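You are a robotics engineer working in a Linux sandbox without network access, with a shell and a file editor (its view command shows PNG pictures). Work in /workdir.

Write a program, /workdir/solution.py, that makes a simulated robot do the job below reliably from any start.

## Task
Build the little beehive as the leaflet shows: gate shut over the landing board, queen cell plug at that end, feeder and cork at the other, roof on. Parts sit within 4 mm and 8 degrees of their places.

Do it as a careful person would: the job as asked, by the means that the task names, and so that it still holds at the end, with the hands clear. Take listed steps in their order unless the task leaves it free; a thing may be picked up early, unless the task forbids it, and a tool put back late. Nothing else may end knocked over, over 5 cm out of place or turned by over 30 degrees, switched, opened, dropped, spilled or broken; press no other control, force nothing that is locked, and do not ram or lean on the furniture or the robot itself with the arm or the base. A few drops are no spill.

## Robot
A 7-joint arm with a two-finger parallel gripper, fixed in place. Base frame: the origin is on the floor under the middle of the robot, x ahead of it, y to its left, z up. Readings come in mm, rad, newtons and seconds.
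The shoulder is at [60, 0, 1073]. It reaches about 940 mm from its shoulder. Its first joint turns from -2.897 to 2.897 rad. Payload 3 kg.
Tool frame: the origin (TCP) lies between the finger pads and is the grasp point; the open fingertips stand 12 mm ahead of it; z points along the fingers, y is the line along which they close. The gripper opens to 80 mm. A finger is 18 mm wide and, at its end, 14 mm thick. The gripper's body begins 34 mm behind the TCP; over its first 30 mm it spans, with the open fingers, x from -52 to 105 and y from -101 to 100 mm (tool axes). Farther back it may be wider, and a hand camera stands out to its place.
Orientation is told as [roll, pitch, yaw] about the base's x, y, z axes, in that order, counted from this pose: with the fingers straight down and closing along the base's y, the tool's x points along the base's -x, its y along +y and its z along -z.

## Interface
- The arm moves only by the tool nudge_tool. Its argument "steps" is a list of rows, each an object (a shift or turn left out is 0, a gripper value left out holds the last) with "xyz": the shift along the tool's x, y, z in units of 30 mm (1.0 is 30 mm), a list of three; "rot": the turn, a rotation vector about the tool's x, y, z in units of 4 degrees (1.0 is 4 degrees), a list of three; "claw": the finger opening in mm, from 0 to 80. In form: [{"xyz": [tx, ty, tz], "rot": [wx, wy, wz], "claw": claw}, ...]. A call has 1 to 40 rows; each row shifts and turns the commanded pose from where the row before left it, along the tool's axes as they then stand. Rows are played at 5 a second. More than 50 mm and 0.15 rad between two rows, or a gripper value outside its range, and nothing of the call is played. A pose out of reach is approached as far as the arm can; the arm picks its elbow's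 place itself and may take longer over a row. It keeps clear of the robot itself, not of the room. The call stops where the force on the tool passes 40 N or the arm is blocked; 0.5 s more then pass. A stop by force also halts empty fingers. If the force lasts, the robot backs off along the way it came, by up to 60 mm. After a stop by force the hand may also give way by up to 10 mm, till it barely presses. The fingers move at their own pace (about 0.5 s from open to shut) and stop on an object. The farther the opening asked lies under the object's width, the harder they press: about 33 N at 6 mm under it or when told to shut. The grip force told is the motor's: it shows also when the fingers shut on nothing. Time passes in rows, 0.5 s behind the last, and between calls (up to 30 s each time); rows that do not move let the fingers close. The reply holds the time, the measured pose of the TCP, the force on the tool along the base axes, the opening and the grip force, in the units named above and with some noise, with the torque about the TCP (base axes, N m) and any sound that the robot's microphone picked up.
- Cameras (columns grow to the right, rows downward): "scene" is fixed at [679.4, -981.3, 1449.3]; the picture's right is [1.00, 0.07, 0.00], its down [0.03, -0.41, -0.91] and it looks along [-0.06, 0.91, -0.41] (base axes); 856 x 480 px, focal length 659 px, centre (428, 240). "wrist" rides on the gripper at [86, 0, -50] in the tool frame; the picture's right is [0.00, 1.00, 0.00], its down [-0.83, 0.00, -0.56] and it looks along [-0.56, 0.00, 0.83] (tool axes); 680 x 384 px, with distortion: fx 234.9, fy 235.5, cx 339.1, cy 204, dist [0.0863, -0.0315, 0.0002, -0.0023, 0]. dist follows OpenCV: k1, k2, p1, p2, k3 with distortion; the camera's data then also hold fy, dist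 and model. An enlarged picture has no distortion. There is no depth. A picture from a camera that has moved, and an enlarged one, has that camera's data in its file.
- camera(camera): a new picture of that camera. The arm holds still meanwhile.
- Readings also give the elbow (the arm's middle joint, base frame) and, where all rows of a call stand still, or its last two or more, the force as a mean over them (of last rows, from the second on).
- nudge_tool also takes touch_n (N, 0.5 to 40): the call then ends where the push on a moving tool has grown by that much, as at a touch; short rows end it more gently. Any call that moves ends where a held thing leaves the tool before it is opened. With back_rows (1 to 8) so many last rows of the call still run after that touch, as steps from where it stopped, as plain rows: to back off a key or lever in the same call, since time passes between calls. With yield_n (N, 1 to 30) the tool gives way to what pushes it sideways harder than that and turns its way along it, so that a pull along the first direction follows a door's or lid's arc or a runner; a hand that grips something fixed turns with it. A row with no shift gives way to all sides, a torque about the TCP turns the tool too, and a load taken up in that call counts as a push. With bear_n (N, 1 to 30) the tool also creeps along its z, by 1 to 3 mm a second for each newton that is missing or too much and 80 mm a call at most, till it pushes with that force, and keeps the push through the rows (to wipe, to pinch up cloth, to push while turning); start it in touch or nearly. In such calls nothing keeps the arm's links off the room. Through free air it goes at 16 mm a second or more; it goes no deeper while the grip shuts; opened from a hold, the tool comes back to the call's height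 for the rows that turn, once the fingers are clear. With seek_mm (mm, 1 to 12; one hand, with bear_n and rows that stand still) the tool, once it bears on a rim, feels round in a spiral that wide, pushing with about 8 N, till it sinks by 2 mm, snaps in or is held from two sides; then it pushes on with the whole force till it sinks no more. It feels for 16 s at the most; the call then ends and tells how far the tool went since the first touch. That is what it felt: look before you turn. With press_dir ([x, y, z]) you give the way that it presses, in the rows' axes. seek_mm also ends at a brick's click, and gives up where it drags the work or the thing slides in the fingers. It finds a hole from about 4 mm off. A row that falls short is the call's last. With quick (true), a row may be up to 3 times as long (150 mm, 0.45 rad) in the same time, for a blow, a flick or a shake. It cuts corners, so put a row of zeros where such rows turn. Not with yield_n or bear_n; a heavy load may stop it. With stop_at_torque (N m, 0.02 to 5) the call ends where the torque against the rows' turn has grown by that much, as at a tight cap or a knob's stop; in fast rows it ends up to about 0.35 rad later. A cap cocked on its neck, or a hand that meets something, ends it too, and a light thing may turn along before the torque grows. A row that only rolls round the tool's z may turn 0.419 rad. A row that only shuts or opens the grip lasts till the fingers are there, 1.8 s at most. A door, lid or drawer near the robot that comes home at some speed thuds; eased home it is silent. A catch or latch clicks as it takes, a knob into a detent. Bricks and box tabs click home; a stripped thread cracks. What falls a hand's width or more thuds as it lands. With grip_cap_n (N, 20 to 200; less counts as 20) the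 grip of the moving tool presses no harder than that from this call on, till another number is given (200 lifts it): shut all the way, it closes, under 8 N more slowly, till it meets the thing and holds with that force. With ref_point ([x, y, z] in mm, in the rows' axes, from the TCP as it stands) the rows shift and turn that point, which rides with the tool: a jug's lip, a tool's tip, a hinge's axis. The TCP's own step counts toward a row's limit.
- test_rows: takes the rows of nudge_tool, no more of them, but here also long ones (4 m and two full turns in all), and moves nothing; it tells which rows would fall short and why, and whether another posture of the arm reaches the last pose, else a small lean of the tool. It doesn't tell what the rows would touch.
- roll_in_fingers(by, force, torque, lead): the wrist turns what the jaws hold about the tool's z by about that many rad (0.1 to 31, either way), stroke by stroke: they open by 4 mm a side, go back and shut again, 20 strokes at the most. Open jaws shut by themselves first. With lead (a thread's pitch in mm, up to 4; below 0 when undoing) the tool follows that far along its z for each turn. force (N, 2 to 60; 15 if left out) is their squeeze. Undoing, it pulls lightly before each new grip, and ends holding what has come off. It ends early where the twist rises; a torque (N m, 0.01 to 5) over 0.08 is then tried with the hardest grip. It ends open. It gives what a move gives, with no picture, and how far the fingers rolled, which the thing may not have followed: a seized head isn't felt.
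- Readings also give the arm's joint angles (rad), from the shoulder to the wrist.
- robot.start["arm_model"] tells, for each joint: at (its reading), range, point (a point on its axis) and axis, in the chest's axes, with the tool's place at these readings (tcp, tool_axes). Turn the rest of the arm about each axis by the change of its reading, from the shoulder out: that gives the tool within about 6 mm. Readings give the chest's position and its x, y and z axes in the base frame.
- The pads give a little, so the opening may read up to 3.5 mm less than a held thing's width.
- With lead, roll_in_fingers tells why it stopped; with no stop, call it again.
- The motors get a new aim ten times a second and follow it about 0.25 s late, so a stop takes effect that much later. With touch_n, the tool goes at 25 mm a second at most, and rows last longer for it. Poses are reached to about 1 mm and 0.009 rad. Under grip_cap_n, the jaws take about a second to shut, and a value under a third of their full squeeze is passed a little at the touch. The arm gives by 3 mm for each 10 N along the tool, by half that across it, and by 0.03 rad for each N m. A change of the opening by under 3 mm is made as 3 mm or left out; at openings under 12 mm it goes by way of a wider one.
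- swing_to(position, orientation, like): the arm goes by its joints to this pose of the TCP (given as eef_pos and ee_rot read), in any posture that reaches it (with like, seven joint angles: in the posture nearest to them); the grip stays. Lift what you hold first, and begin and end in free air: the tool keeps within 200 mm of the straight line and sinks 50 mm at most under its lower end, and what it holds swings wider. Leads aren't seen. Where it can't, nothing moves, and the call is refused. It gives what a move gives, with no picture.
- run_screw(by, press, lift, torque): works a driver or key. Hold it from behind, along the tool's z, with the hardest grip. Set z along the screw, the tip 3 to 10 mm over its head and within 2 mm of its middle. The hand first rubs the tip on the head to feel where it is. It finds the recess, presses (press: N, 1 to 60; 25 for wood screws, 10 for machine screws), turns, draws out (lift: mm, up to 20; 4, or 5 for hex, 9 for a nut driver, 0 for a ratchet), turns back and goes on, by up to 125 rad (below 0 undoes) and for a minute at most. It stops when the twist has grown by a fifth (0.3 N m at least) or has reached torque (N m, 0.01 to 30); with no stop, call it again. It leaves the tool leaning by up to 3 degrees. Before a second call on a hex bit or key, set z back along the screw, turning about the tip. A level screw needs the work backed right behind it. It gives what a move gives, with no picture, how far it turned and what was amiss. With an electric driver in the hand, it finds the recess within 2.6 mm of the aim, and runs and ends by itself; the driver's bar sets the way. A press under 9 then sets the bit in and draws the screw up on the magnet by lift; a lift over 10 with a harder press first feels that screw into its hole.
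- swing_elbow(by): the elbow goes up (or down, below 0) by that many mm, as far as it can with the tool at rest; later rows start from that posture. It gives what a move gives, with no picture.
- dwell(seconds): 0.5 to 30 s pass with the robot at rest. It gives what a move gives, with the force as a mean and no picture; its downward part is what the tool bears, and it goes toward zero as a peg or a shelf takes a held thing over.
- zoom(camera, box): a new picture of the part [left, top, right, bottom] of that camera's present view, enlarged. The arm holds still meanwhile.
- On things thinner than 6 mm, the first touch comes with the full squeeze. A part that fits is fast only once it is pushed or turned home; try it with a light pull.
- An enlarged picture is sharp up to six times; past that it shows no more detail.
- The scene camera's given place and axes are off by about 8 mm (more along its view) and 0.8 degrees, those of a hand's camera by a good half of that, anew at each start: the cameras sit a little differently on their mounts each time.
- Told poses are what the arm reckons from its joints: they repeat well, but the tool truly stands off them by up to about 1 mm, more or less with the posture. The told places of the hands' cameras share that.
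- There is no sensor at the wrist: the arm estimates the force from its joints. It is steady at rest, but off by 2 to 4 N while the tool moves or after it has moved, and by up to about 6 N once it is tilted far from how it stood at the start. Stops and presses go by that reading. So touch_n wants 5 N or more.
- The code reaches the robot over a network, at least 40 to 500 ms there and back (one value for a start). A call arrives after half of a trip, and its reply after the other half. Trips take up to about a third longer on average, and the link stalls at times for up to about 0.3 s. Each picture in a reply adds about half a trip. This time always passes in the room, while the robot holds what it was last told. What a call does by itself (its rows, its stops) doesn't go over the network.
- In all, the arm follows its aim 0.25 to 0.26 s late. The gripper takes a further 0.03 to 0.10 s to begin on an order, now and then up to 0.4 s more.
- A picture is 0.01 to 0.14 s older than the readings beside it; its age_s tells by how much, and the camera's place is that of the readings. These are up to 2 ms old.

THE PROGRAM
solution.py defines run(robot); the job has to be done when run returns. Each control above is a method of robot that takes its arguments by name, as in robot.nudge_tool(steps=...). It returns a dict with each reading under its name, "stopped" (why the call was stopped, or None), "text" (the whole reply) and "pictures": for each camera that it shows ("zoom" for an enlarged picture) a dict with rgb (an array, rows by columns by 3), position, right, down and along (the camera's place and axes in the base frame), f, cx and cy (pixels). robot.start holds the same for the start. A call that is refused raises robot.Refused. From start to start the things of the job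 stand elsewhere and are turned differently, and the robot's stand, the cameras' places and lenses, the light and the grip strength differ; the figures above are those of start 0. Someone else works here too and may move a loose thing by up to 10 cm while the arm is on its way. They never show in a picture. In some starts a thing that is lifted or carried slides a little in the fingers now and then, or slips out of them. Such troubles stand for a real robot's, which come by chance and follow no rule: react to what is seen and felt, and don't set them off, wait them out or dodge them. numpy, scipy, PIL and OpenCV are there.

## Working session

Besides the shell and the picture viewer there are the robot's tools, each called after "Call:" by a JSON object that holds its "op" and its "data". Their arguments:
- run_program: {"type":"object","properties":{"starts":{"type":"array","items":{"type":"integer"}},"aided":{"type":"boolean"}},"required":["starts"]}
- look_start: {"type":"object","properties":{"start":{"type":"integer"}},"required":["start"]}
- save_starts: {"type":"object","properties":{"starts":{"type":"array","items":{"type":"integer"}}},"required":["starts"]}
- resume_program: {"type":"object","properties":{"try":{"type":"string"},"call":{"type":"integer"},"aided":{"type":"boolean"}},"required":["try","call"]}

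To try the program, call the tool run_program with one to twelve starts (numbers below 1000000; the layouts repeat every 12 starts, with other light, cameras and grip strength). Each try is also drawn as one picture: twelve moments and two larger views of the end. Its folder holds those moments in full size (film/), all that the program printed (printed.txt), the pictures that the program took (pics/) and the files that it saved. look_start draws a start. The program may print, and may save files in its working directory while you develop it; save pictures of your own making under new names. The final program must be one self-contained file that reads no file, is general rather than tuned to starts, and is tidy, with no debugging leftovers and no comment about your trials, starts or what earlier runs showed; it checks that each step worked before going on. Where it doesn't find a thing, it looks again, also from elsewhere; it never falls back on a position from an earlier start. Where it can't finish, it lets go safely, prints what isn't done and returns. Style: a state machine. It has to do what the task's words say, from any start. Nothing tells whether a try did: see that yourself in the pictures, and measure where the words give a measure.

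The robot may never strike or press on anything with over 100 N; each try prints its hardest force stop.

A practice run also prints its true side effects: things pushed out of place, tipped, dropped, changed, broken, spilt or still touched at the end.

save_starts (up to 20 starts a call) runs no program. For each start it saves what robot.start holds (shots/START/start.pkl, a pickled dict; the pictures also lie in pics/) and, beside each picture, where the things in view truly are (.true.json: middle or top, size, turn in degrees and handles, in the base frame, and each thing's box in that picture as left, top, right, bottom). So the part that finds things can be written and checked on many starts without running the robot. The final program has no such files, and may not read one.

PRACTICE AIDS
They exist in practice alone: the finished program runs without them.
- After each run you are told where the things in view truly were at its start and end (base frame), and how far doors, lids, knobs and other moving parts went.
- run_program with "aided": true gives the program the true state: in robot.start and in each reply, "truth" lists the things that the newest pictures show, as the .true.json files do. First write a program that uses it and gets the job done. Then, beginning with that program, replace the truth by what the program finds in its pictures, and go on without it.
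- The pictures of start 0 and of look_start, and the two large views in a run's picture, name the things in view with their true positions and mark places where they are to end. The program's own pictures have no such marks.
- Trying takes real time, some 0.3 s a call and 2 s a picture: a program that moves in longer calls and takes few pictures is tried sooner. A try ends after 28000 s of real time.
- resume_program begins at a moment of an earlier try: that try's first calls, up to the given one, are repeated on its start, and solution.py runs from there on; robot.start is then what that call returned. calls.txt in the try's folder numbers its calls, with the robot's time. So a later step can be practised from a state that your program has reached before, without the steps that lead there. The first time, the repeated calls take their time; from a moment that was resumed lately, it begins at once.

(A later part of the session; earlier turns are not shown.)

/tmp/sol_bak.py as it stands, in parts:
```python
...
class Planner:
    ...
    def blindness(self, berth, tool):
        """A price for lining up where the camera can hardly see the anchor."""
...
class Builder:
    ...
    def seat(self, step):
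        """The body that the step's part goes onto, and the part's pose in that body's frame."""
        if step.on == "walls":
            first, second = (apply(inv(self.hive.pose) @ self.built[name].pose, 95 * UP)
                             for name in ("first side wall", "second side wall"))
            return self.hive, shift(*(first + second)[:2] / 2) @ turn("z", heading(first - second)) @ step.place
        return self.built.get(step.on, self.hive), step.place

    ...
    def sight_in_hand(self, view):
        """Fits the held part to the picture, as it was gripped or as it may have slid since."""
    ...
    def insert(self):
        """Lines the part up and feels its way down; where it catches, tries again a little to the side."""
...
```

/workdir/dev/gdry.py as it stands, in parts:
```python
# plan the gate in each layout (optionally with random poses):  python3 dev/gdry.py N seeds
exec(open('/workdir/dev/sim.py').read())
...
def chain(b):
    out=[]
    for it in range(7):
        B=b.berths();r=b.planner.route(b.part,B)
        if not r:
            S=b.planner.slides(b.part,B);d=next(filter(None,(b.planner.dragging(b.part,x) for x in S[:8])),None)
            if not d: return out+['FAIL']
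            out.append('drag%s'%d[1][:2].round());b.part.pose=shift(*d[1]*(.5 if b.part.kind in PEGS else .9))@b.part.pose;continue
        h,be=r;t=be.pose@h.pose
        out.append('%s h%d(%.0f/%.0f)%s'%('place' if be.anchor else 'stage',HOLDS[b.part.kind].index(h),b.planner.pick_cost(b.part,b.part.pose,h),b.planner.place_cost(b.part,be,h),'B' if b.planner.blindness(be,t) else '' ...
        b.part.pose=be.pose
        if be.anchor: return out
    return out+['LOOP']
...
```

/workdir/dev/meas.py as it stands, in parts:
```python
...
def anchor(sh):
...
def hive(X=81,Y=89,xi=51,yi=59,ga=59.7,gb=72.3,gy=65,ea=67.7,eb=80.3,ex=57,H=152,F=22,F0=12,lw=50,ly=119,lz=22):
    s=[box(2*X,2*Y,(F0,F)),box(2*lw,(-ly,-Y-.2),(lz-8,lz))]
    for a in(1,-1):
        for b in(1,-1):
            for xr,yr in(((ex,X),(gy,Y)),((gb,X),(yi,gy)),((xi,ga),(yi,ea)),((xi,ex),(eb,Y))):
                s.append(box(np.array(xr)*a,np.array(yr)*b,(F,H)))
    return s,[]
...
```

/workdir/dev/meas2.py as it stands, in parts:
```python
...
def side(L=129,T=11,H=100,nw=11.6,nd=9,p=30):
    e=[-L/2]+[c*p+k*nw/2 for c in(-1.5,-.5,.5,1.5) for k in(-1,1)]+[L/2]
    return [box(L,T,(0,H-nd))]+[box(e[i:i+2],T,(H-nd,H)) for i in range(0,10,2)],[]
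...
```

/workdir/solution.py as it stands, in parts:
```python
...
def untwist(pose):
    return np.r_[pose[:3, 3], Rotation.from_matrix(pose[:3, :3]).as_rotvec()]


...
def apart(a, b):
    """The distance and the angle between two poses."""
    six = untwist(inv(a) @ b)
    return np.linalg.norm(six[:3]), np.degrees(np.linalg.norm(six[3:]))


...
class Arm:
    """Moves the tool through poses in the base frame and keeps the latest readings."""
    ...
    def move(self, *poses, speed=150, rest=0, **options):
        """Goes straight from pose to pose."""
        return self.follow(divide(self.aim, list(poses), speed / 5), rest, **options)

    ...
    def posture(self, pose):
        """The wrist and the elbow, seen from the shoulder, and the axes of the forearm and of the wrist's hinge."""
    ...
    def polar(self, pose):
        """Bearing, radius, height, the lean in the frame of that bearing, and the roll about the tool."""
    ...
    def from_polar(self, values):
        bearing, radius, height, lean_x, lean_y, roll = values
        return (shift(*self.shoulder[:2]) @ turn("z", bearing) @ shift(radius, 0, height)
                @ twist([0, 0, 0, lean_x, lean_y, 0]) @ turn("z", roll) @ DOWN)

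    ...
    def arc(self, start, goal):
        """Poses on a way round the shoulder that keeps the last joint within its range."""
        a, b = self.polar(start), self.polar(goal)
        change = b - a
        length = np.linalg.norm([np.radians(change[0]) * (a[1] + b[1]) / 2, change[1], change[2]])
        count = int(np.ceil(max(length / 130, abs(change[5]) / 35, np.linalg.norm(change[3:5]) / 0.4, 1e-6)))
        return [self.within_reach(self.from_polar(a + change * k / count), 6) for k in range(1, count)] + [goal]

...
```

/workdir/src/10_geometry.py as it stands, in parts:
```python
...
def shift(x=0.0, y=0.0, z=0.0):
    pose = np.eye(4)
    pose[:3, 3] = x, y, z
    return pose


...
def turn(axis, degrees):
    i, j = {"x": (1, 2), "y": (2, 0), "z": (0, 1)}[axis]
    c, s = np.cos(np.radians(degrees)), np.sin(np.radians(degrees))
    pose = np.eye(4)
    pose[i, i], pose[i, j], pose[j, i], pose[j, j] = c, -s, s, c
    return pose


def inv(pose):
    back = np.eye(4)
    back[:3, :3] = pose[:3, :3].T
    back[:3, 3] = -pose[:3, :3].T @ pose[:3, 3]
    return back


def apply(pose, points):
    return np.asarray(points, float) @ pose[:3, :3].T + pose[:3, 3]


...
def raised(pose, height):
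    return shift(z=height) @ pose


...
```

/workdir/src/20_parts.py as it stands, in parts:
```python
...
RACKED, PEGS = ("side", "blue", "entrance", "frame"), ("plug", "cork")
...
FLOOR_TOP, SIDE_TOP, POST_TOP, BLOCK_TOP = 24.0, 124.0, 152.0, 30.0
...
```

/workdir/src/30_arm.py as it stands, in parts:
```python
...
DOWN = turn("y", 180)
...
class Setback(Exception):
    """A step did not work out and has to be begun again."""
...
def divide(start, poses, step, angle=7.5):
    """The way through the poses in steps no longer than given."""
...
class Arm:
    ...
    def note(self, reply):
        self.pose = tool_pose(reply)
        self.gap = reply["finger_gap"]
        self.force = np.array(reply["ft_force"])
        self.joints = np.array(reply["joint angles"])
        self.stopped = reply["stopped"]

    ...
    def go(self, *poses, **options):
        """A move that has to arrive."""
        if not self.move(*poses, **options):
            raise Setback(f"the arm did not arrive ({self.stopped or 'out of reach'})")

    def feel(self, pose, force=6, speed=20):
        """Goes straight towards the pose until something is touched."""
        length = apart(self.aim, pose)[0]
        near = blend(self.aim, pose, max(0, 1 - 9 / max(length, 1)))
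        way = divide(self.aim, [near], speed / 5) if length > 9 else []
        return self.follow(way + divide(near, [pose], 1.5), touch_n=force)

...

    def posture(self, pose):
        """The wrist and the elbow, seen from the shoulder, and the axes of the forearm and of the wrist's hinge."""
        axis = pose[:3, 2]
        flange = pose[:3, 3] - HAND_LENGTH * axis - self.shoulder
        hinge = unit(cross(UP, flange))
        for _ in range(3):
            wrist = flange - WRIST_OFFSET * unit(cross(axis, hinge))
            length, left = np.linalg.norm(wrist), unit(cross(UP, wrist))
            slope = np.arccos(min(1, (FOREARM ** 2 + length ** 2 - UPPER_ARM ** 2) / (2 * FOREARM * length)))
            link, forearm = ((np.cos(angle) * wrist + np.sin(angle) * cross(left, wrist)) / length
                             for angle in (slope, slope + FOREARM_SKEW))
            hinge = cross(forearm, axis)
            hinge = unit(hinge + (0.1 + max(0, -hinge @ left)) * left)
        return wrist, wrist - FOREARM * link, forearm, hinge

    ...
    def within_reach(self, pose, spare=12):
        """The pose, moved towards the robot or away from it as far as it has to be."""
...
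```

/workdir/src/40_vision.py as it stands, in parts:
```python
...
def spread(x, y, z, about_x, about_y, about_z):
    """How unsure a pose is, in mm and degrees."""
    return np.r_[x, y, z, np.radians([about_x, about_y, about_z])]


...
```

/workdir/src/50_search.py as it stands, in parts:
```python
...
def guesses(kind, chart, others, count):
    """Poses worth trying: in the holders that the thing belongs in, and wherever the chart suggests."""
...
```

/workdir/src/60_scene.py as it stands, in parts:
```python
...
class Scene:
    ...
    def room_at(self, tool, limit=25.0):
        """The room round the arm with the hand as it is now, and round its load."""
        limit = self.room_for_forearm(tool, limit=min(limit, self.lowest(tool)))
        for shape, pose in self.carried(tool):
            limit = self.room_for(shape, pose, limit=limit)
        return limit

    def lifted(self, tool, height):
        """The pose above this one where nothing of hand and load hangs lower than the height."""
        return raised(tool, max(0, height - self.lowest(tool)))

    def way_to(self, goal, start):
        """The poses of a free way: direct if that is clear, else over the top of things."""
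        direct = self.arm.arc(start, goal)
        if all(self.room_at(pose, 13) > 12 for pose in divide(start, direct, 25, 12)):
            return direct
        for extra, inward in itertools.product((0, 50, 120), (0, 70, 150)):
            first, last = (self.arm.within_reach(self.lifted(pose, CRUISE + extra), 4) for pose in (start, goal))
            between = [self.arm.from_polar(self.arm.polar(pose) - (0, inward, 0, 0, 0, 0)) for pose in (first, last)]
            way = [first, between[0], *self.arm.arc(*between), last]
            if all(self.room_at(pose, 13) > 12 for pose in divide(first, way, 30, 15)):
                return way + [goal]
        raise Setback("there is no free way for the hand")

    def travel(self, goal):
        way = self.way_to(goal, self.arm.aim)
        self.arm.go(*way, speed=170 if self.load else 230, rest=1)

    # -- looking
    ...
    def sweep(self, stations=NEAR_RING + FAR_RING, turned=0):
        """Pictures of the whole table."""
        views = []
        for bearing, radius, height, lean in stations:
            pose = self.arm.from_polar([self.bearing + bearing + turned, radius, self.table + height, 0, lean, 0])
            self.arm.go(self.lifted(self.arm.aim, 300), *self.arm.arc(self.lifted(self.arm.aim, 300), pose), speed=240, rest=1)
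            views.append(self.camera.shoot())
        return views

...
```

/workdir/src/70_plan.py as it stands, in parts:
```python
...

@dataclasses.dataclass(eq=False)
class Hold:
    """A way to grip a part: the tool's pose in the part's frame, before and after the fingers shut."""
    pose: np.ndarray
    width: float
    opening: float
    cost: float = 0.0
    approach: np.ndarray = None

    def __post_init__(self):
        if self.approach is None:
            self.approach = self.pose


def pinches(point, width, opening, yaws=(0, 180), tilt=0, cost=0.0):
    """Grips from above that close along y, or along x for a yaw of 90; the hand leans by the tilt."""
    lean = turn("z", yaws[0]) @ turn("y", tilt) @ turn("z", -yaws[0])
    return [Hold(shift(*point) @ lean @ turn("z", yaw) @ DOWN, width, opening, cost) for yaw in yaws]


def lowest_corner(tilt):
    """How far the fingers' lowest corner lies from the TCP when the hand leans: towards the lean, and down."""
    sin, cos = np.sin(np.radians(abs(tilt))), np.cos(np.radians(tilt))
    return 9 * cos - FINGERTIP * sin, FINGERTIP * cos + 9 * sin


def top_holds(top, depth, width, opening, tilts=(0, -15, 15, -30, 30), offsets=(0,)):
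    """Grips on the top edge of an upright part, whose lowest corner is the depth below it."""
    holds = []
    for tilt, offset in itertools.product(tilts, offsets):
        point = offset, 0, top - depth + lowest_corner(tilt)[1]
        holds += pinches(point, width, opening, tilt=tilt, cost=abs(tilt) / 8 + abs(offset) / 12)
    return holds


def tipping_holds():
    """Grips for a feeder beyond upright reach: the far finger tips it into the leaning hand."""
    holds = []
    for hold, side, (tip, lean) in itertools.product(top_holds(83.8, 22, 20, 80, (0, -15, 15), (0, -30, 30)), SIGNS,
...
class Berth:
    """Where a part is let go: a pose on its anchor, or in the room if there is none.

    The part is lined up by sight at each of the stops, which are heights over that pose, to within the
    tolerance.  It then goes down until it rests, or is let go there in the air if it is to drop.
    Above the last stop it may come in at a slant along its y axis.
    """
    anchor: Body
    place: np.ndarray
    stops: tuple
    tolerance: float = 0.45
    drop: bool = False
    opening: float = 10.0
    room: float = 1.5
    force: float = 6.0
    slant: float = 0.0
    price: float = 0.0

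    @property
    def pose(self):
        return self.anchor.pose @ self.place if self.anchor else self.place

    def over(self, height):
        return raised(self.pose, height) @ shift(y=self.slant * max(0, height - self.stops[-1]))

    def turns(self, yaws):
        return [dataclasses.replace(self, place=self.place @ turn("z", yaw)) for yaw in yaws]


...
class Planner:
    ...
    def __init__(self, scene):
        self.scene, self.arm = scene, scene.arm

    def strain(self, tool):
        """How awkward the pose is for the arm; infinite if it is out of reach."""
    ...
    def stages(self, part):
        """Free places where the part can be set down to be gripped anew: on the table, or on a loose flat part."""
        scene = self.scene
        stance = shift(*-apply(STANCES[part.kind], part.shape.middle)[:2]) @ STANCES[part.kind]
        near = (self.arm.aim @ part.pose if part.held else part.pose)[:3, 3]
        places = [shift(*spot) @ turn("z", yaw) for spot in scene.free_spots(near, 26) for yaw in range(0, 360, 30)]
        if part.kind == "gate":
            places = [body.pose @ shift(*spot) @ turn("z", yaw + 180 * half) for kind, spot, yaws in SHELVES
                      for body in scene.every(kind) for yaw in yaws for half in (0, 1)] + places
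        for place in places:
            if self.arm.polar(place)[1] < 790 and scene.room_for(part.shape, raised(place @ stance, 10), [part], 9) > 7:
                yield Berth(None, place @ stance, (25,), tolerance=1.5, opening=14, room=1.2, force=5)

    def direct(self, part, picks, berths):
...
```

Call:
{"op": "resume_program", "data": {"try": "020_start54", "call": 185}}

```text
start 54: the program ran to its end; ended at 325 s after 5 calls; force stops 0; side effects: hive base is still touched; picture: runs/021_start54/film.png
truly, at the start (base frame, mm): hive floor middle [538.0, 376.0, 816.0], turned -39.0 degrees; notched side wall middle [385.0, 513.0, 790.0], turned -45.0 degrees; notched side wall middle [435.0, 562.0, 790.0], turned -45.0 degrees; blue end wall middle [484.0, 612.0, 804.0], turned -45.0 degrees; entrance wall middle [322.0, 449.0, 804.0], turned -45.0 degrees; wax frame middle [212.0, 587.0, 782.0], turned -45.0 degrees; wax frame middle [258.0, 633.0, 782.0], turned -45.0 degrees; wax frame middle [304.0, 679.0, 782.0], turned -45.0 degrees; red feeder middle [400.0, 771.0, 782.0], turned -179.0 degrees; entrance gate middle [449.0, 237.0, 745.0], turned 88.0 degrees; cover board middle [674.0, 297.0, 748.0], turned 48.0 degrees; cover board middle [762.0, 104.0, 748.0], turned -45.0 degrees; queen cell plug middle [609.0, 148.0, 750.0], turned -95.0 degrees; cork stopper middle [697.0, 74.0, 773.0], turned -45.0 degrees; hive roof middle [851.0, 246.0, 766.0], turned 45.0 degrees
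truly, at the end (base frame, mm): hive floor middle [540.0, 375.0, 816.0], turned -39.0 degrees; notched side wall middle [600.0, 345.0, 814.0], turned -130.0 degrees; entrance wall middle [499.0, 326.0, 828.0], turned -39.0 degrees; wax frame middle [212.0, 587.0, 782.0], turned -45.0 degrees; wax frame middle [258.0, 633.0, 782.0], turned -45.0 degrees; entrance gate middle [763.0, 103.0, 761.0], turned -145.0 degrees; cover board middle [674.0, 297.0, 748.0], turned 48.0 degrees; cover board middle [762.0, 104.0, 748.0], turned -45.0 degrees; queen cell plug middle [609.0, 148.0, 750.0], turned -95.0 degrees; cork stopper middle [697.0, 74.0, 773.0], turned -45.0 degrees; hive roof middle [851.0, 246.0, 766.0], turned 45.0 degrees; leaflet middle [885.0, 557.0, 873.0], turned -50.0 degrees
time: 323.4
eef_pos: [737.0, 141.5, 805.1]
ee_rot: [0.007, -0.45, -0.962]
ft_force: [3.3, -0.2, -0.7]
mean force: [3.15, -0.18, -0.6]
moment: [-0.06, 0.3, -0.09]
finger_gap: 52.0
grasp_force: 0.0
joint angles: [1.042, 1.066, -0.873, 1.714, 0.534, 0.586, 1.045]
elbow: [266.9, 228.9, 1178.9]
chest position: [-0.2, -0.0, 1073.0]
chest axes: [[1.0, 0.0, 0.0], [0.0, 1.0, 0.0], [0.0, 0.0, 1.0]]
time: 324.8
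eef_pos: [742.6, 139.5, 800.7]
ee_rot: [0.014, -0.459, -0.969]
ft_force: [0.7, 0.1, 2.0]
moment: [-0.12, 0.04, -0.01]
finger_gap: 52.0
grasp_force: 0.0
joint angles: [1.028, 1.084, -0.867, 1.695, 0.536, 0.578, 1.054]
elbow: [271.1, 228.1, 1173.9]
joints allow a turn about the tool's z of: [1.222, -5.585]
the forearm leant on something, up to 25 N
chest position: [-0.2, -0.1, 1073.0]
chest axes: [[1.0, 0.0, 0.0], [0.0, 1.0, 0.0001], [0.0, -0.0001, 1.0]]
stops so far: 1
stopped in row 4: the arm was blocked (forearm on something outside); the commanded pose is now the measured one
```

```bash
cd /workdir; cat src/10_*.py src/20_*.py src/30_*.py > solution.py; cat >> solution.py <<'E'
def log(*a): print(*a)
def six(T): return untwist(T)
def run(robot):
    np.set_printoptions(precision=2,suppress=True,linewidth=200)
    arm=Arm(robot);last={}
    note=arm.note
    def n(r): last.update(r);note(r)
    arm.note=n
    def show(t): print(t,arm.polar(arm.pose).round(1),arm.joints,(last['elbow']-arm.posture(arm.pose)[1]-arm.shoulder).round(),'t',last['time'],'off',np.round(apart(arm.pose,arm.aim),1))
    for p in ([20,600,1080,0,0,0],[20,600,1080,0,0,-100],[20,600,1080,0,0,190],[20,600,1080,0,0,0],[11,690,1050,-.42,-.18,-66],'s',[11,690,1000,-.42,-.18,-66],[30,560,1080,-.2,.8,14],'s',[30,450,1080,0,0,0],'s',[20,720,1080,.7,-.3,150],'s',[20,720,1040,.7,-.3,150],[20,720,1080,0,-.8,175],'s',[50,420,1040,0,0,-100],[0,650,1040,0,0,100],'s'):
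        if p=='s':
            try: r=robot.swing_elbow(by=300);arm.note(r);show('  swing '+r['text'].split(chr(10))[-1][:60])
            except robot.Refused as e: print('refused',e)
        else:
            arm.move(*arm.arc(arm.aim,arm.from_polar(p)),speed=230,rest=1);show('go')
E
```

```text
(no output)
```

Call:
{"op": "run_program", "data": {"starts": [54]}}

```text
start 54: the program ran to its end; ended at 63 s after 21 calls; force stops 0; side effects: none; picture: runs/022_start54/film.png
truly, at the start (base frame, mm): hive floor middle [538.0, 376.0, 816.0], turned -39.0 degrees; notched side wall middle [385.0, 513.0, 790.0], turned -45.0 degrees; notched side wall middle [435.0, 562.0, 790.0], turned -45.0 degrees; blue end wall middle [484.0, 612.0, 804.0], turned -45.0 degrees; entrance wall middle [322.0, 449.0, 804.0], turned -45.0 degrees; wax frame middle [212.0, 587.0, 782.0], turned -45.0 degrees; wax frame middle [258.0, 633.0, 782.0], turned -45.0 degrees; wax frame middle [304.0, 679.0, 782.0], turned -45.0 degrees; red feeder middle [400.0, 771.0, 782.0], turned -179.0 degrees; entrance gate middle [449.0, 237.0, 745.0], turned 88.0 degrees; cover board middle [674.0, 297.0, 748.0], turned 48.0 degrees; cover board middle [762.0, 104.0, 748.0], turned -45.0 degrees; queen cell plug middle [609.0, 148.0, 750.0], turned -95.0 degrees; cork stopper middle [697.0, 74.0, 773.0], turned -45.0 degrees; hive roof middle [851.0, 246.0, 766.0], turned 45.0 degrees
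truly, at the end (base frame, mm): hive floor middle [538.0, 376.0, 816.0], turned -39.0 degrees; notched side wall middle [385.0, 513.0, 790.0], turned -45.0 degrees; notched side wall middle [435.0, 562.0, 790.0], turned -45.0 degrees; blue end wall middle [484.0, 612.0, 804.0], turned -45.0 degrees; entrance wall middle [322.0, 449.0, 804.0], turned -45.0 degrees; wax frame middle [212.0, 587.0, 782.0], turned -45.0 degrees; wax frame middle [258.0, 633.0, 782.0], turned -45.0 degrees; wax frame middle [304.0, 679.0, 782.0], turned -45.0 degrees; red feeder middle [400.0, 771.0, 782.0], turned -179.0 degrees; entrance gate middle [449.0, 237.0, 745.0], turned 88.0 degrees; cover board middle [674.0, 297.0, 748.0], turned 48.0 degrees; cover board middle [762.0, 104.0, 748.0], turned -45.0 degrees; queen cell plug middle [609.0, 148.0, 750.0], turned -95.0 degrees; cork stopper middle [697.0, 74.0, 773.0], turned -45.0 degrees; hive roof middle [851.0, 246.0, 766.0], turned 45.0 degrees
[ 0.11  0.15  0.25  1.85 -0.04  1.14 -3.29] [ 4. -9. -0.] t 16.1 off [0.2 0.2]
go [  20.   600.1 1080.1   -0.    -0.    -0.2] [ 0.28  0.15  0.07  1.86 -0.01  1.13  0.01] [ 1. -3. -0.] t 22.9 off [0.2 0.3]
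go [  11.   690.5 1050.    -0.4   -0.2  -66.2] [ 0.49  0.39 -0.24  1.67 -0.41  0.98  1.45] [-6. 19. -1.] t 26.0 off [0.7 0.2]
  swing chest axes: [[1.0, 0.0, 0.0], [0.0, 1.0, 0.0], [0.0, 0.0, 1. [  11.   690.4 1050.    -0.4   -0.2  -66.1] [ 0.49  0.39 -0.24  1.67 -0.41  0.98  1.45] [-6. 19. -1.] t 26.9 off [0.6 0.1]
go [  11.   689.8 1000.    -0.4   -0.2  -66.1] [ 0.48  0.44 -0.24  1.72 -0.43  0.89  1.49] [-7. 21. -1.] t 28.1 off [0.4 0.2]
go [  30.   560.5 1079.7   -0.2    0.8   13.9] [ 0.48  0.65  0.16  1.12 -0.22  2.2  -0.17] [  7. -10.  -0.] t 32.4 off [0.6 0.2]
  swing chest axes: [[1.0, 0.0, 0.0], [0.0, 1.0, 0.0], [0.0, 0.0, 1. [  30.   560.5 1079.6   -0.2    0.8   13.8] [ 0.48  0.65  0.16  1.12 -0.22  2.2  -0.16] [  7. -10.  -1.] t 33.3 off [0.7 0.3]
go [  30.   450.1 1080.4   -0.    -0.    -0.4] [ 0.38 -0.3   0.14  2.37  0.05  1.07 -0.03] [-7. 11. -0.] t 35.9 off [0.4 0.4]
  swing chest axes: [[1.0, 0.0, 0.0], [0.0, 1.0, 0.0], [0.0, 0.0, 1. [  30.   450.2 1080.4   -0.    -0.    -0.3] [ 0.38 -0.3   0.14  2.37  0.04  1.07 -0.03] [-6. 11. -0.] t 36.7 off [0.5 0.3]
go [  20.   719.7 1079.1    0.7   -0.3  149.8] [ 0.16  0.44  0.05  1.56  0.84  1.08 -3.15] [ 1. -3. -0.] t 41.5 off [1.  0.2]
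  swing chest axes: [[1.0, 0.0, 0.0], [0.0, 1.0, 0.0], [0.0, 0.0, 1. [  20.   719.6 1079.4    0.7   -0.3  149.7] [ 0.16  0.44  0.05  1.56  0.84  1.08 -3.15] [ 1. -3. -1.] t 42.3 off [0.7 0.4]
go [  20.   720.2 1039.9    0.7   -0.3  149.9] [ 0.15  0.48  0.06  1.6   0.86  1.02 -3.21] [ 2. -4. -0.] t 43.3 off [0.5 0.2]
go [  20.   720.1 1079.6    0.    -0.8  174.8] [ 0.58  0.29 -0.21  2.    0.31  0.06 -3.29] [-7. 21. -1.] t 45.9 off [0.4 0.3]
  swing chest axes: [[1.0, 0.0, 0.0], [0.0, 1.0, 0.0], [0.0, 0.0, 1. [  20.   720.1 1079.4   -0.    -0.8  174.7] [ 0.58  0.29 -0.21  2.    0.31  0.06 -3.29] [-7. 21. -1.] t 46.7 off [0.7 0.4]
go [  50.   420.8 1039.9    0.    -0.  -100. ] [ 1.02 -0.35 -0.14  2.53 -0.06  0.96  1.79] [ 12. -11.  -0.] t 56.1 off [0.8 0.2]
go [  -0.   650.  1039.3   -0.     0.    99.8] [ 0.49  0.39 -0.57  1.69  0.23  1.13 -1.88] [ 1. 48. -5.] t 61.6 off [0.7 0.3]
  swing chest axes: [[1.0, 0.0, 0.0], [0.0, 1.0, 0.0], [0.0, 0.0, 1. [   0.   649.9 1039.4   -0.     0.    99.8] [ 0.16  0.34 -0.18  1.7   0.07  1.11 -1.78] [ 0. 14. -0.] t 63.0 off [0.6 0.3]
```

```bash
cd /workdir; python3 - <<'E'
import sys; sys.path.insert(0,'dev'); from ed import sub
sub('30_','''        self.joints = np.array(reply["joint angles"])
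''','''        self.joints, self.elbow = np.array(reply["joint angles"]), np.array(reply["elbow"])
''')
sub('30_','''    def posture(self, pose):''','''    def raise_elbow(self):
        """Brings the elbow back up if it has drifted to the side."""
        if np.linalg.norm(self.elbow - self.shoulder - self.posture(self.pose)[1]) > 35:
            log("  elbow", self.joints, (self.elbow - self.shoulder - self.posture(self.pose)[1]).round())
            self.note(self.robot.swing_elbow(by=300))
            log("  elbow", self.joints, (self.elbow - self.shoulder - self.posture(self.pose)[1]).round())

    def untwine(self):
        """Takes the arm, by its joints, out of a twisted posture; the tool must be high over everything."""
        if abs(self.joints[2]) > 1:
            bearing, _, height, *_ = self.polar(self.pose)
            pose = self.from_polar([bearing, 560, height, 0, 0, 45])
            self.note(self.robot.swing_to(
                position=pose[:3, 3].tolist(), orientation=Rotation.from_matrix((pose @ DOWN)[:3, :3]).as_euler("xyz").tolist(),
                like=[np.radians(bearing), 0.1, 0, 2, 0, 1.1, -0.8]))
            self.aim = self.pose

    def posture(self, pose):''')
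sub('60_','''        direct = self.arm.arc(start, goal)
        if all(self.room_at(pose, 13) > 12 for pose in divide(start, direct, 25, 12)):
            return direct
''','''        direct = self.arm.arc(start, goal)
        if goal[2, 2] < -0.93 or apart(start, goal)[0] < 100:
            if all(self.room_at(pose, 13) > 12 for pose in divide(start, direct, 25, 12)):
                return direct
''')
sub('60_','''            between = [self.arm.from_polar(self.arm.polar(pose) - (0, inward, 0, 0, 0, 0)) for pose in (first, last)]
''','''            between = [self.arm.within_reach(self.arm.from_polar(self.arm.polar(pose) - (0, inward, 0, 0, 0, 0)), 4)
                       for pose in (first, last)]
''')
sub('60_','''        way = self.way_to(goal, self.arm.aim)
        self.arm.go(*way, speed=170 if self.load else 230, rest=1)
''','''        """Takes the hand to the pose; a leaning hand comes down only once the elbow is up."""
        way = self.way_to(goal, self.arm.aim)
        for leg in (way[:-1], way[-1:]) if goal[2, 2] > -0.93 and len(way) > 1 else (way,):
            self.arm.go(*leg, speed=170 if self.load else 230, rest=1)
            self.arm.raise_elbow()
''')
sub('60_','''speed=240, rest=1)
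''','''speed=240, rest=1)
            self.arm.raise_elbow()
''')
sub('70_','''    Above the last stop it may come in at a slant along its y axis.
    """''','''    Above the last stop it may come in at a slant along its y axis, until its foot leans on the anchor.
    """''')
sub('70_','''    tolerance: float = 0.45
''','''    tolerance: tuple = (0.45, 0.45)
''')
sub('70_','''tolerance=1.5, opening=14''','''tolerance=(1.5, 1.5), opening=14''')
sub('70_','''        self.scene, self.arm = scene, scene.arm
''','''        self.scene, self.arm = scene, scene.arm
        self.uneven = []
''')
sub('70_','''        for place in places:
            if self.arm.polar''','''        for place in places:
            if any(apart(place, spot)[0] < 90 for spot in self.uneven):
                continue
            if self.arm.polar''')
s=open('src/80_build.py').read()
a=s.index('@dataclasses.dataclass\nclass Step');b=s.index('IN_HAND = ')
s=s[:a]+'''@dataclasses.dataclass
class Step:
    """A part and its place: on the hive, between its side walls, or on an earlier step's part.

    Where the fingers have no room at that place, the part is let go a little aside.
    """
    name: str
    kind: str
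    on: str
    place: np.ndarray
    berth: dict
    aside: np.ndarray = dataclasses.field(default_factory=shift)


WALL = dict(stops=(148, 132), tolerance=(0.55, 0.55))
HUNG = dict(stops=(110, 15), opening=3.4, room=-1.5, force=5)
LOOSE = dict(tolerance=(0.7, 0.7), opening=4.4, room=-0.5, force=5)
PEG = dict(stops=(50, 14), tolerance=(0.25, 0.25), force=8)
STEPS = [
    Step("first side wall", "side", "hive", shift(66, 0, FLOOR_TOP) @ turn("z", 90), WALL),
    Step("second side wall", "side", "hive", shift(-66, 0, FLOOR_TOP) @ turn("z", 90), WALL),
    Step("entrance wall", "entrance", "hive", shift(0, -74, FLOOR_TOP), WALL),
    Step("blue wall", "blue", "hive", shift(0, 74, FLOOR_TOP), WALL),
    Step("gate", "gate", "entrance wall", shift(y=-8.65), dict(tolerance=(0.4, 1.2), drop=True, room=0.5, force=5, slant=-0.14),
         shift(0, -1.2, 85) @ turn("x", 3.7) @ shift(z=-85)),
    Step("first frame", "frame", "walls", shift(0, -45, 38), dict(LOOSE, stops=(100, 8)), shift(0, 14.5, 10)),
    Step("second frame", "frame", "walls", shift(0, -15, 38), HUNG),
    Step("third frame", "frame", "walls", shift(0, 15, 38), HUNG),
    Step("feeder", "feeder", "walls", shift(0, 45, 38), dict(LOOSE, stops=(95, 8), drop=True), shift(0, -11, 17.5)),
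    Step("first cover", "cover", "walls", shift(0, -29.9, 116), dict(LOOSE, stops=(55, 8), drop=True), shift(0, 17, 4.5)),
    Step("second cover", "cover", "walls", shift(0, 29.3, 116), dict(LOOSE, stops=(40, 8), drop=True),
         shift(0, 0.6, 23) @ turn("x", 14)),
    Step("queen cell plug", "plug", "first cover", shift(z=16), PEG),
    Step("cork", "cork", "second cover", shift(z=16), PEG),
    Step("roof", "roof", "hive", shift(z=128), dict(stops=(50,))),
]

'''+s[b:]
open('src/80_build.py','w').write(s)
sub('80_','''SEARCH_PATTERN = [(0, 0), (0, 0), (0.7, 0), (-0.7, 0), (0, 0.7), (0, -0.7), (0, 0), (1.2, 1.2), (-1.2, -1.2), (1.2, -1.2), (-1.2, 1.2)]''',
'''SEARCH_PATTERN = [(0, 0), (0.7, 0), (-0.7, 0), (0, 0.7), (0, -0.7), (1.3, 0), (-1.3, 0), (0, 1.3), (0, -1.3)]''')
sub('80_','''        """Where the part may be let go.  The gate slides along its wall into the rails, and drops the rest of the way."""''',
'''        """Where the part may be let go.  The gate's foot is led along its wall into the rails, where it slides home."""''')
sub('80_','''            return [Berth(anchor, place @ shift(0, 0.6, height), (135 - height, 60 - height), drop=True, room=0.5,
                          force=5, slant=-0.05, price=height / 10) for height in (9, 46.3, 47.5)]
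''','''            place = inv(self.hive.pose) @ anchor.pose @ place @ step.aside
            return [Berth(self.hive, raised(place, height), (135 - height, 61 - height), price=height, **step.berth)
                    for height in (45, 46.3, 47.5)]
''')
sub('80_','''(45, 24), 0.35, drop''','''(45, 24), (0.35, 0.35), drop''')
sub('80_','''place @ shift(0, *step.aside), **step.berth)''','''place @ step.aside, **step.berth)''')
sub('80_','''                   spread(distance, distance, 2.5, *[max(lean, 2)] * 2, angle))''','''                   spread(distance, distance, 2.5, *[max(lean, 2)] * 2, angle), 0.18)''')
sub('80_','''        return shift(*offset) @ self.berth.over(height) @ inv(self.part.pose)''','''        return self.berth.over(height) @ shift(*offset) @ inv(self.part.pose)''')
sub('80_','''            merit = self.sight_in_hand(view)
''','''            last = height == berth.stops[-1]
            merit = 0 if last and berth.slant else self.sight_in_hand(view)
''')
sub('80_','''            miss = abs(apply(error, points) - points)[:, :2].max()
            log("  line", height, "miss %.2f" % miss, six''','''            miss = abs(apply(error, points) - points)[:, :2].max(0)
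            log("  line", round(height), "miss", miss, six''')
sub('80_','''            if miss < (berth.tolerance if height == berth.stops[-1] else 2):''','''            if (miss < np.minimum(np.multiply(berth.tolerance, 1 if last else 4), 2)).all():''')
sub('80_','''        for offset in SEARCH_PATTERN:
''','''        for offset in SEARCH_PATTERN if berth.anchor else SEARCH_PATTERN[:1]:
''')
sub('80_','''        raise Setback(f"the {self.step.name} does not go in")''','''        if not berth.anchor:
            self.planner.uneven.append(berth.pose)
        raise Setback(f"the {self.step.name} does not go in")''')
sub('80_','''        guesses = [part.pose, anchor.pose @ place, anchor.pose @ place @ shift(0, self.step.aside[0], min(self.step.aside[1], 10))]
        if part.kind == "cover":
            guesses.append(anchor.pose @ place @ shift(0, self.step.aside[0] + 28, 8) @ turn("x", -16) @ shift(0, -28, -8))
        part.pose = guesses[1]
''','''        guesses = [part.pose] + [anchor.pose @ place @ hitch for hitch in (shift(), *HITCHES.get(self.step.name, ()))]
        part.pose = guesses[1]
''')
sub('80_','''IN_HAND = spread(1.0''','''# How parts are apt to come to rest short of their places.
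HITCHES = {
    "gate": [shift(z=height) for height in (10, 20, 30, 40)],
    "first frame": [shift(0, 14.5, 10)],
    "feeder": [shift(0, -11, 10)],
    "first cover": [shift(y=17)],
    "second cover": [shift(0, y + 28 * side, 8) @ turn("x", -18 * side) @ shift(0, -28 * side, -8) for y, side in ((-4, 1), (3, -1))],
    "queen cell plug": [shift(z=height) for height in (4, 9)],
    "cork": [shift(z=height) for height in (4, 9)],
}

IN_HAND = spread(1.0''')
sub('80_','''        if np.linalg.norm(offset[:2]) < 2 and offset[2] < 14 and angle < 5:
''','''        if np.linalg.norm(offset[:2]) < 4 and angle < 8 and self.part.kind in ("gate", *PEGS):
''')
sub('80_','''        point = apply(part.pose, [0, -11 if part.kind == "gate" else 0, part.shape.high[2]])
''','''        anchor, place = self.seat(self.step)
        point, end = (apply(pose, [0, -11 if part.kind == "gate" else 0, part.shape.high[2]]) for pose in (part.pose, anchor.pose @ place))
''')
sub('80_','''        arm.feel(raised(tool, -22), 20, 15)
''','''        arm.feel(raised(tool, end[2] - point[2] - 12), 10 if part.kind == "gate" else 25, 15)
''')
sub('80_','''        arm.move(arm.within_reach(scene.lifted(arm.aim, CRUISE), 4), speed=100)
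        if not self.step:''','''        arm.move(arm.within_reach(scene.lifted(arm.aim, CRUISE), 4), speed=100)
        if abs(arm.joints[2]) > 1:
            arm.move(scene.lifted(arm.aim, CRUISE + 170))
            arm.untwine()
        if not self.step:''')
sub('30_','''        if abs(self.joints[2]) > 1:
            bearing, _, height, *_ = self.polar(self.pose)
            pose = self.from_polar([bearing, 560, height, 0, 0, 45])
            self.note(self.robot.swing_to(
                position=pose[:3, 3].tolist(), orientation=Rotation.from_matrix((pose @ DOWN)[:3, :3]).as_euler("xyz").tolist(),
                like=[np.radians(bearing), 0.1, 0, 2, 0, 1.1, -0.8]))
            self.aim = self.pose
''','''        bearing, _, height, *_ = self.polar(self.pose)
        pose = self.from_polar([bearing, 560, height, 0, 0, 45])
        orientation = Rotation.from_matrix((pose @ DOWN)[:3, :3]).as_euler("xyz")
        self.note(self.robot.swing_to(position=pose[:3, 3].tolist(), orientation=orientation.tolist(),
                                      like=[np.radians(bearing), 0.1, 0, 2, 0, 1.1, -0.8]))
        self.aim = self.pose
''')
s=open('dev/gdry.py').read().replace(",'B' if b.planner.blindness(be,t) else ''",",''");open('dev/gdry.py','w').write(s)
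E
python3 dev/rec.py runs/020_start52 > /tmp/a.txt 2>&1 &  python3 dev/rec.py runs/020_start53 > /tmp/b.txt 2>&1; wait; cat /tmp/a.txt /tmp/b.txt | cut -c1-250
(python3 dev/gdry.py gate 1 0 1 2 3 4 5 > /tmp/a.txt 2>&1 & python3 dev/gdry.py gate 1 6 7 8 9 10 11 > /tmp/b.txt 2>&1; wait); cat /tmp/a.txt /tmp/b.txt | cut -c1-250
```

```text
020_start52 table 740.0 stand [array([558., 149., 751.])] leaf [(array([751., 556., 872.]), -56)] [('gate', array([362., 282., -32.]), 88, 2, -10)]
   frame 0.89 frame 0.88 stand 0.74 gate 0.83 plug 0.91 cork 1.12    63s 301MB
020_start53 table 740.0 stand [array([524., 183., 751.])] leaf [(array([671., 589., 871.]), -43)] []
   frame 0.84 frame 0.80 frame 0.71 frame rack 0.80 cover 0.84 cover 0.82 block 0.83 stand 0.83 gate 0.89 plug 0.73 cork 1.11    63s 301MB
0 0 drag[ 7. -9.] drag[ 7. -9.] drag[-7.  9.] drag[ 7. -9.] drag[-7.  9.] drag[ 7. -9.] drag[-7.  9.] LOOP 87s | 
1 0 stage h38(2/2) place h15(3/50) 4s | 
2 0 drag[-49.  51.] drag[-35.  61.] place h15(4/50) 35s | 
3 0 place h19(2/52) 1s | 
4 0 FAIL 10s | 
5 0 stage h38(4/2) place h20(3/51) 3s | 
6 0 stage h50(4/4) place h20(3/51) 3s | 
7 0 stage h27(3/2) place h21(2/51) 3s | 
8 0 stage h26(2/2) place h15(2/49) 4s | 
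9 0 drag[16. -1.] stage h51(7/4) place h21(1/51) 8s | 
10 0 stage h26(2/2) place h20(3/51) 3s | 
11 0 drag[ 36. -20.] stage h27(3/2) place h17(3/51) 14s | 
```

```bash
cd /workdir; ls; wc -l src/*.py; ls runs | tail -20
```

```text
__pycache__
dev
lg
mk
pics
runs
shots
solution.py
src
start0
   222 src/10_geometry.py
   129 src/20_parts.py
   176 src/30_arm.py
   286 src/40_vision.py
   206 src/50_search.py
   308 src/60_scene.py
   294 src/70_plan.py
   437 src/80_build.py
  2058 total
019_start42
019_start43
019_start44
019_start45
019_start46
019_start47
020_start48
020_start49
020_start50
020_start51
020_start52
020_start53
020_start54
020_start55
020_start56
020_start57
020_start58
020_start59
021_start54
022_start54
```

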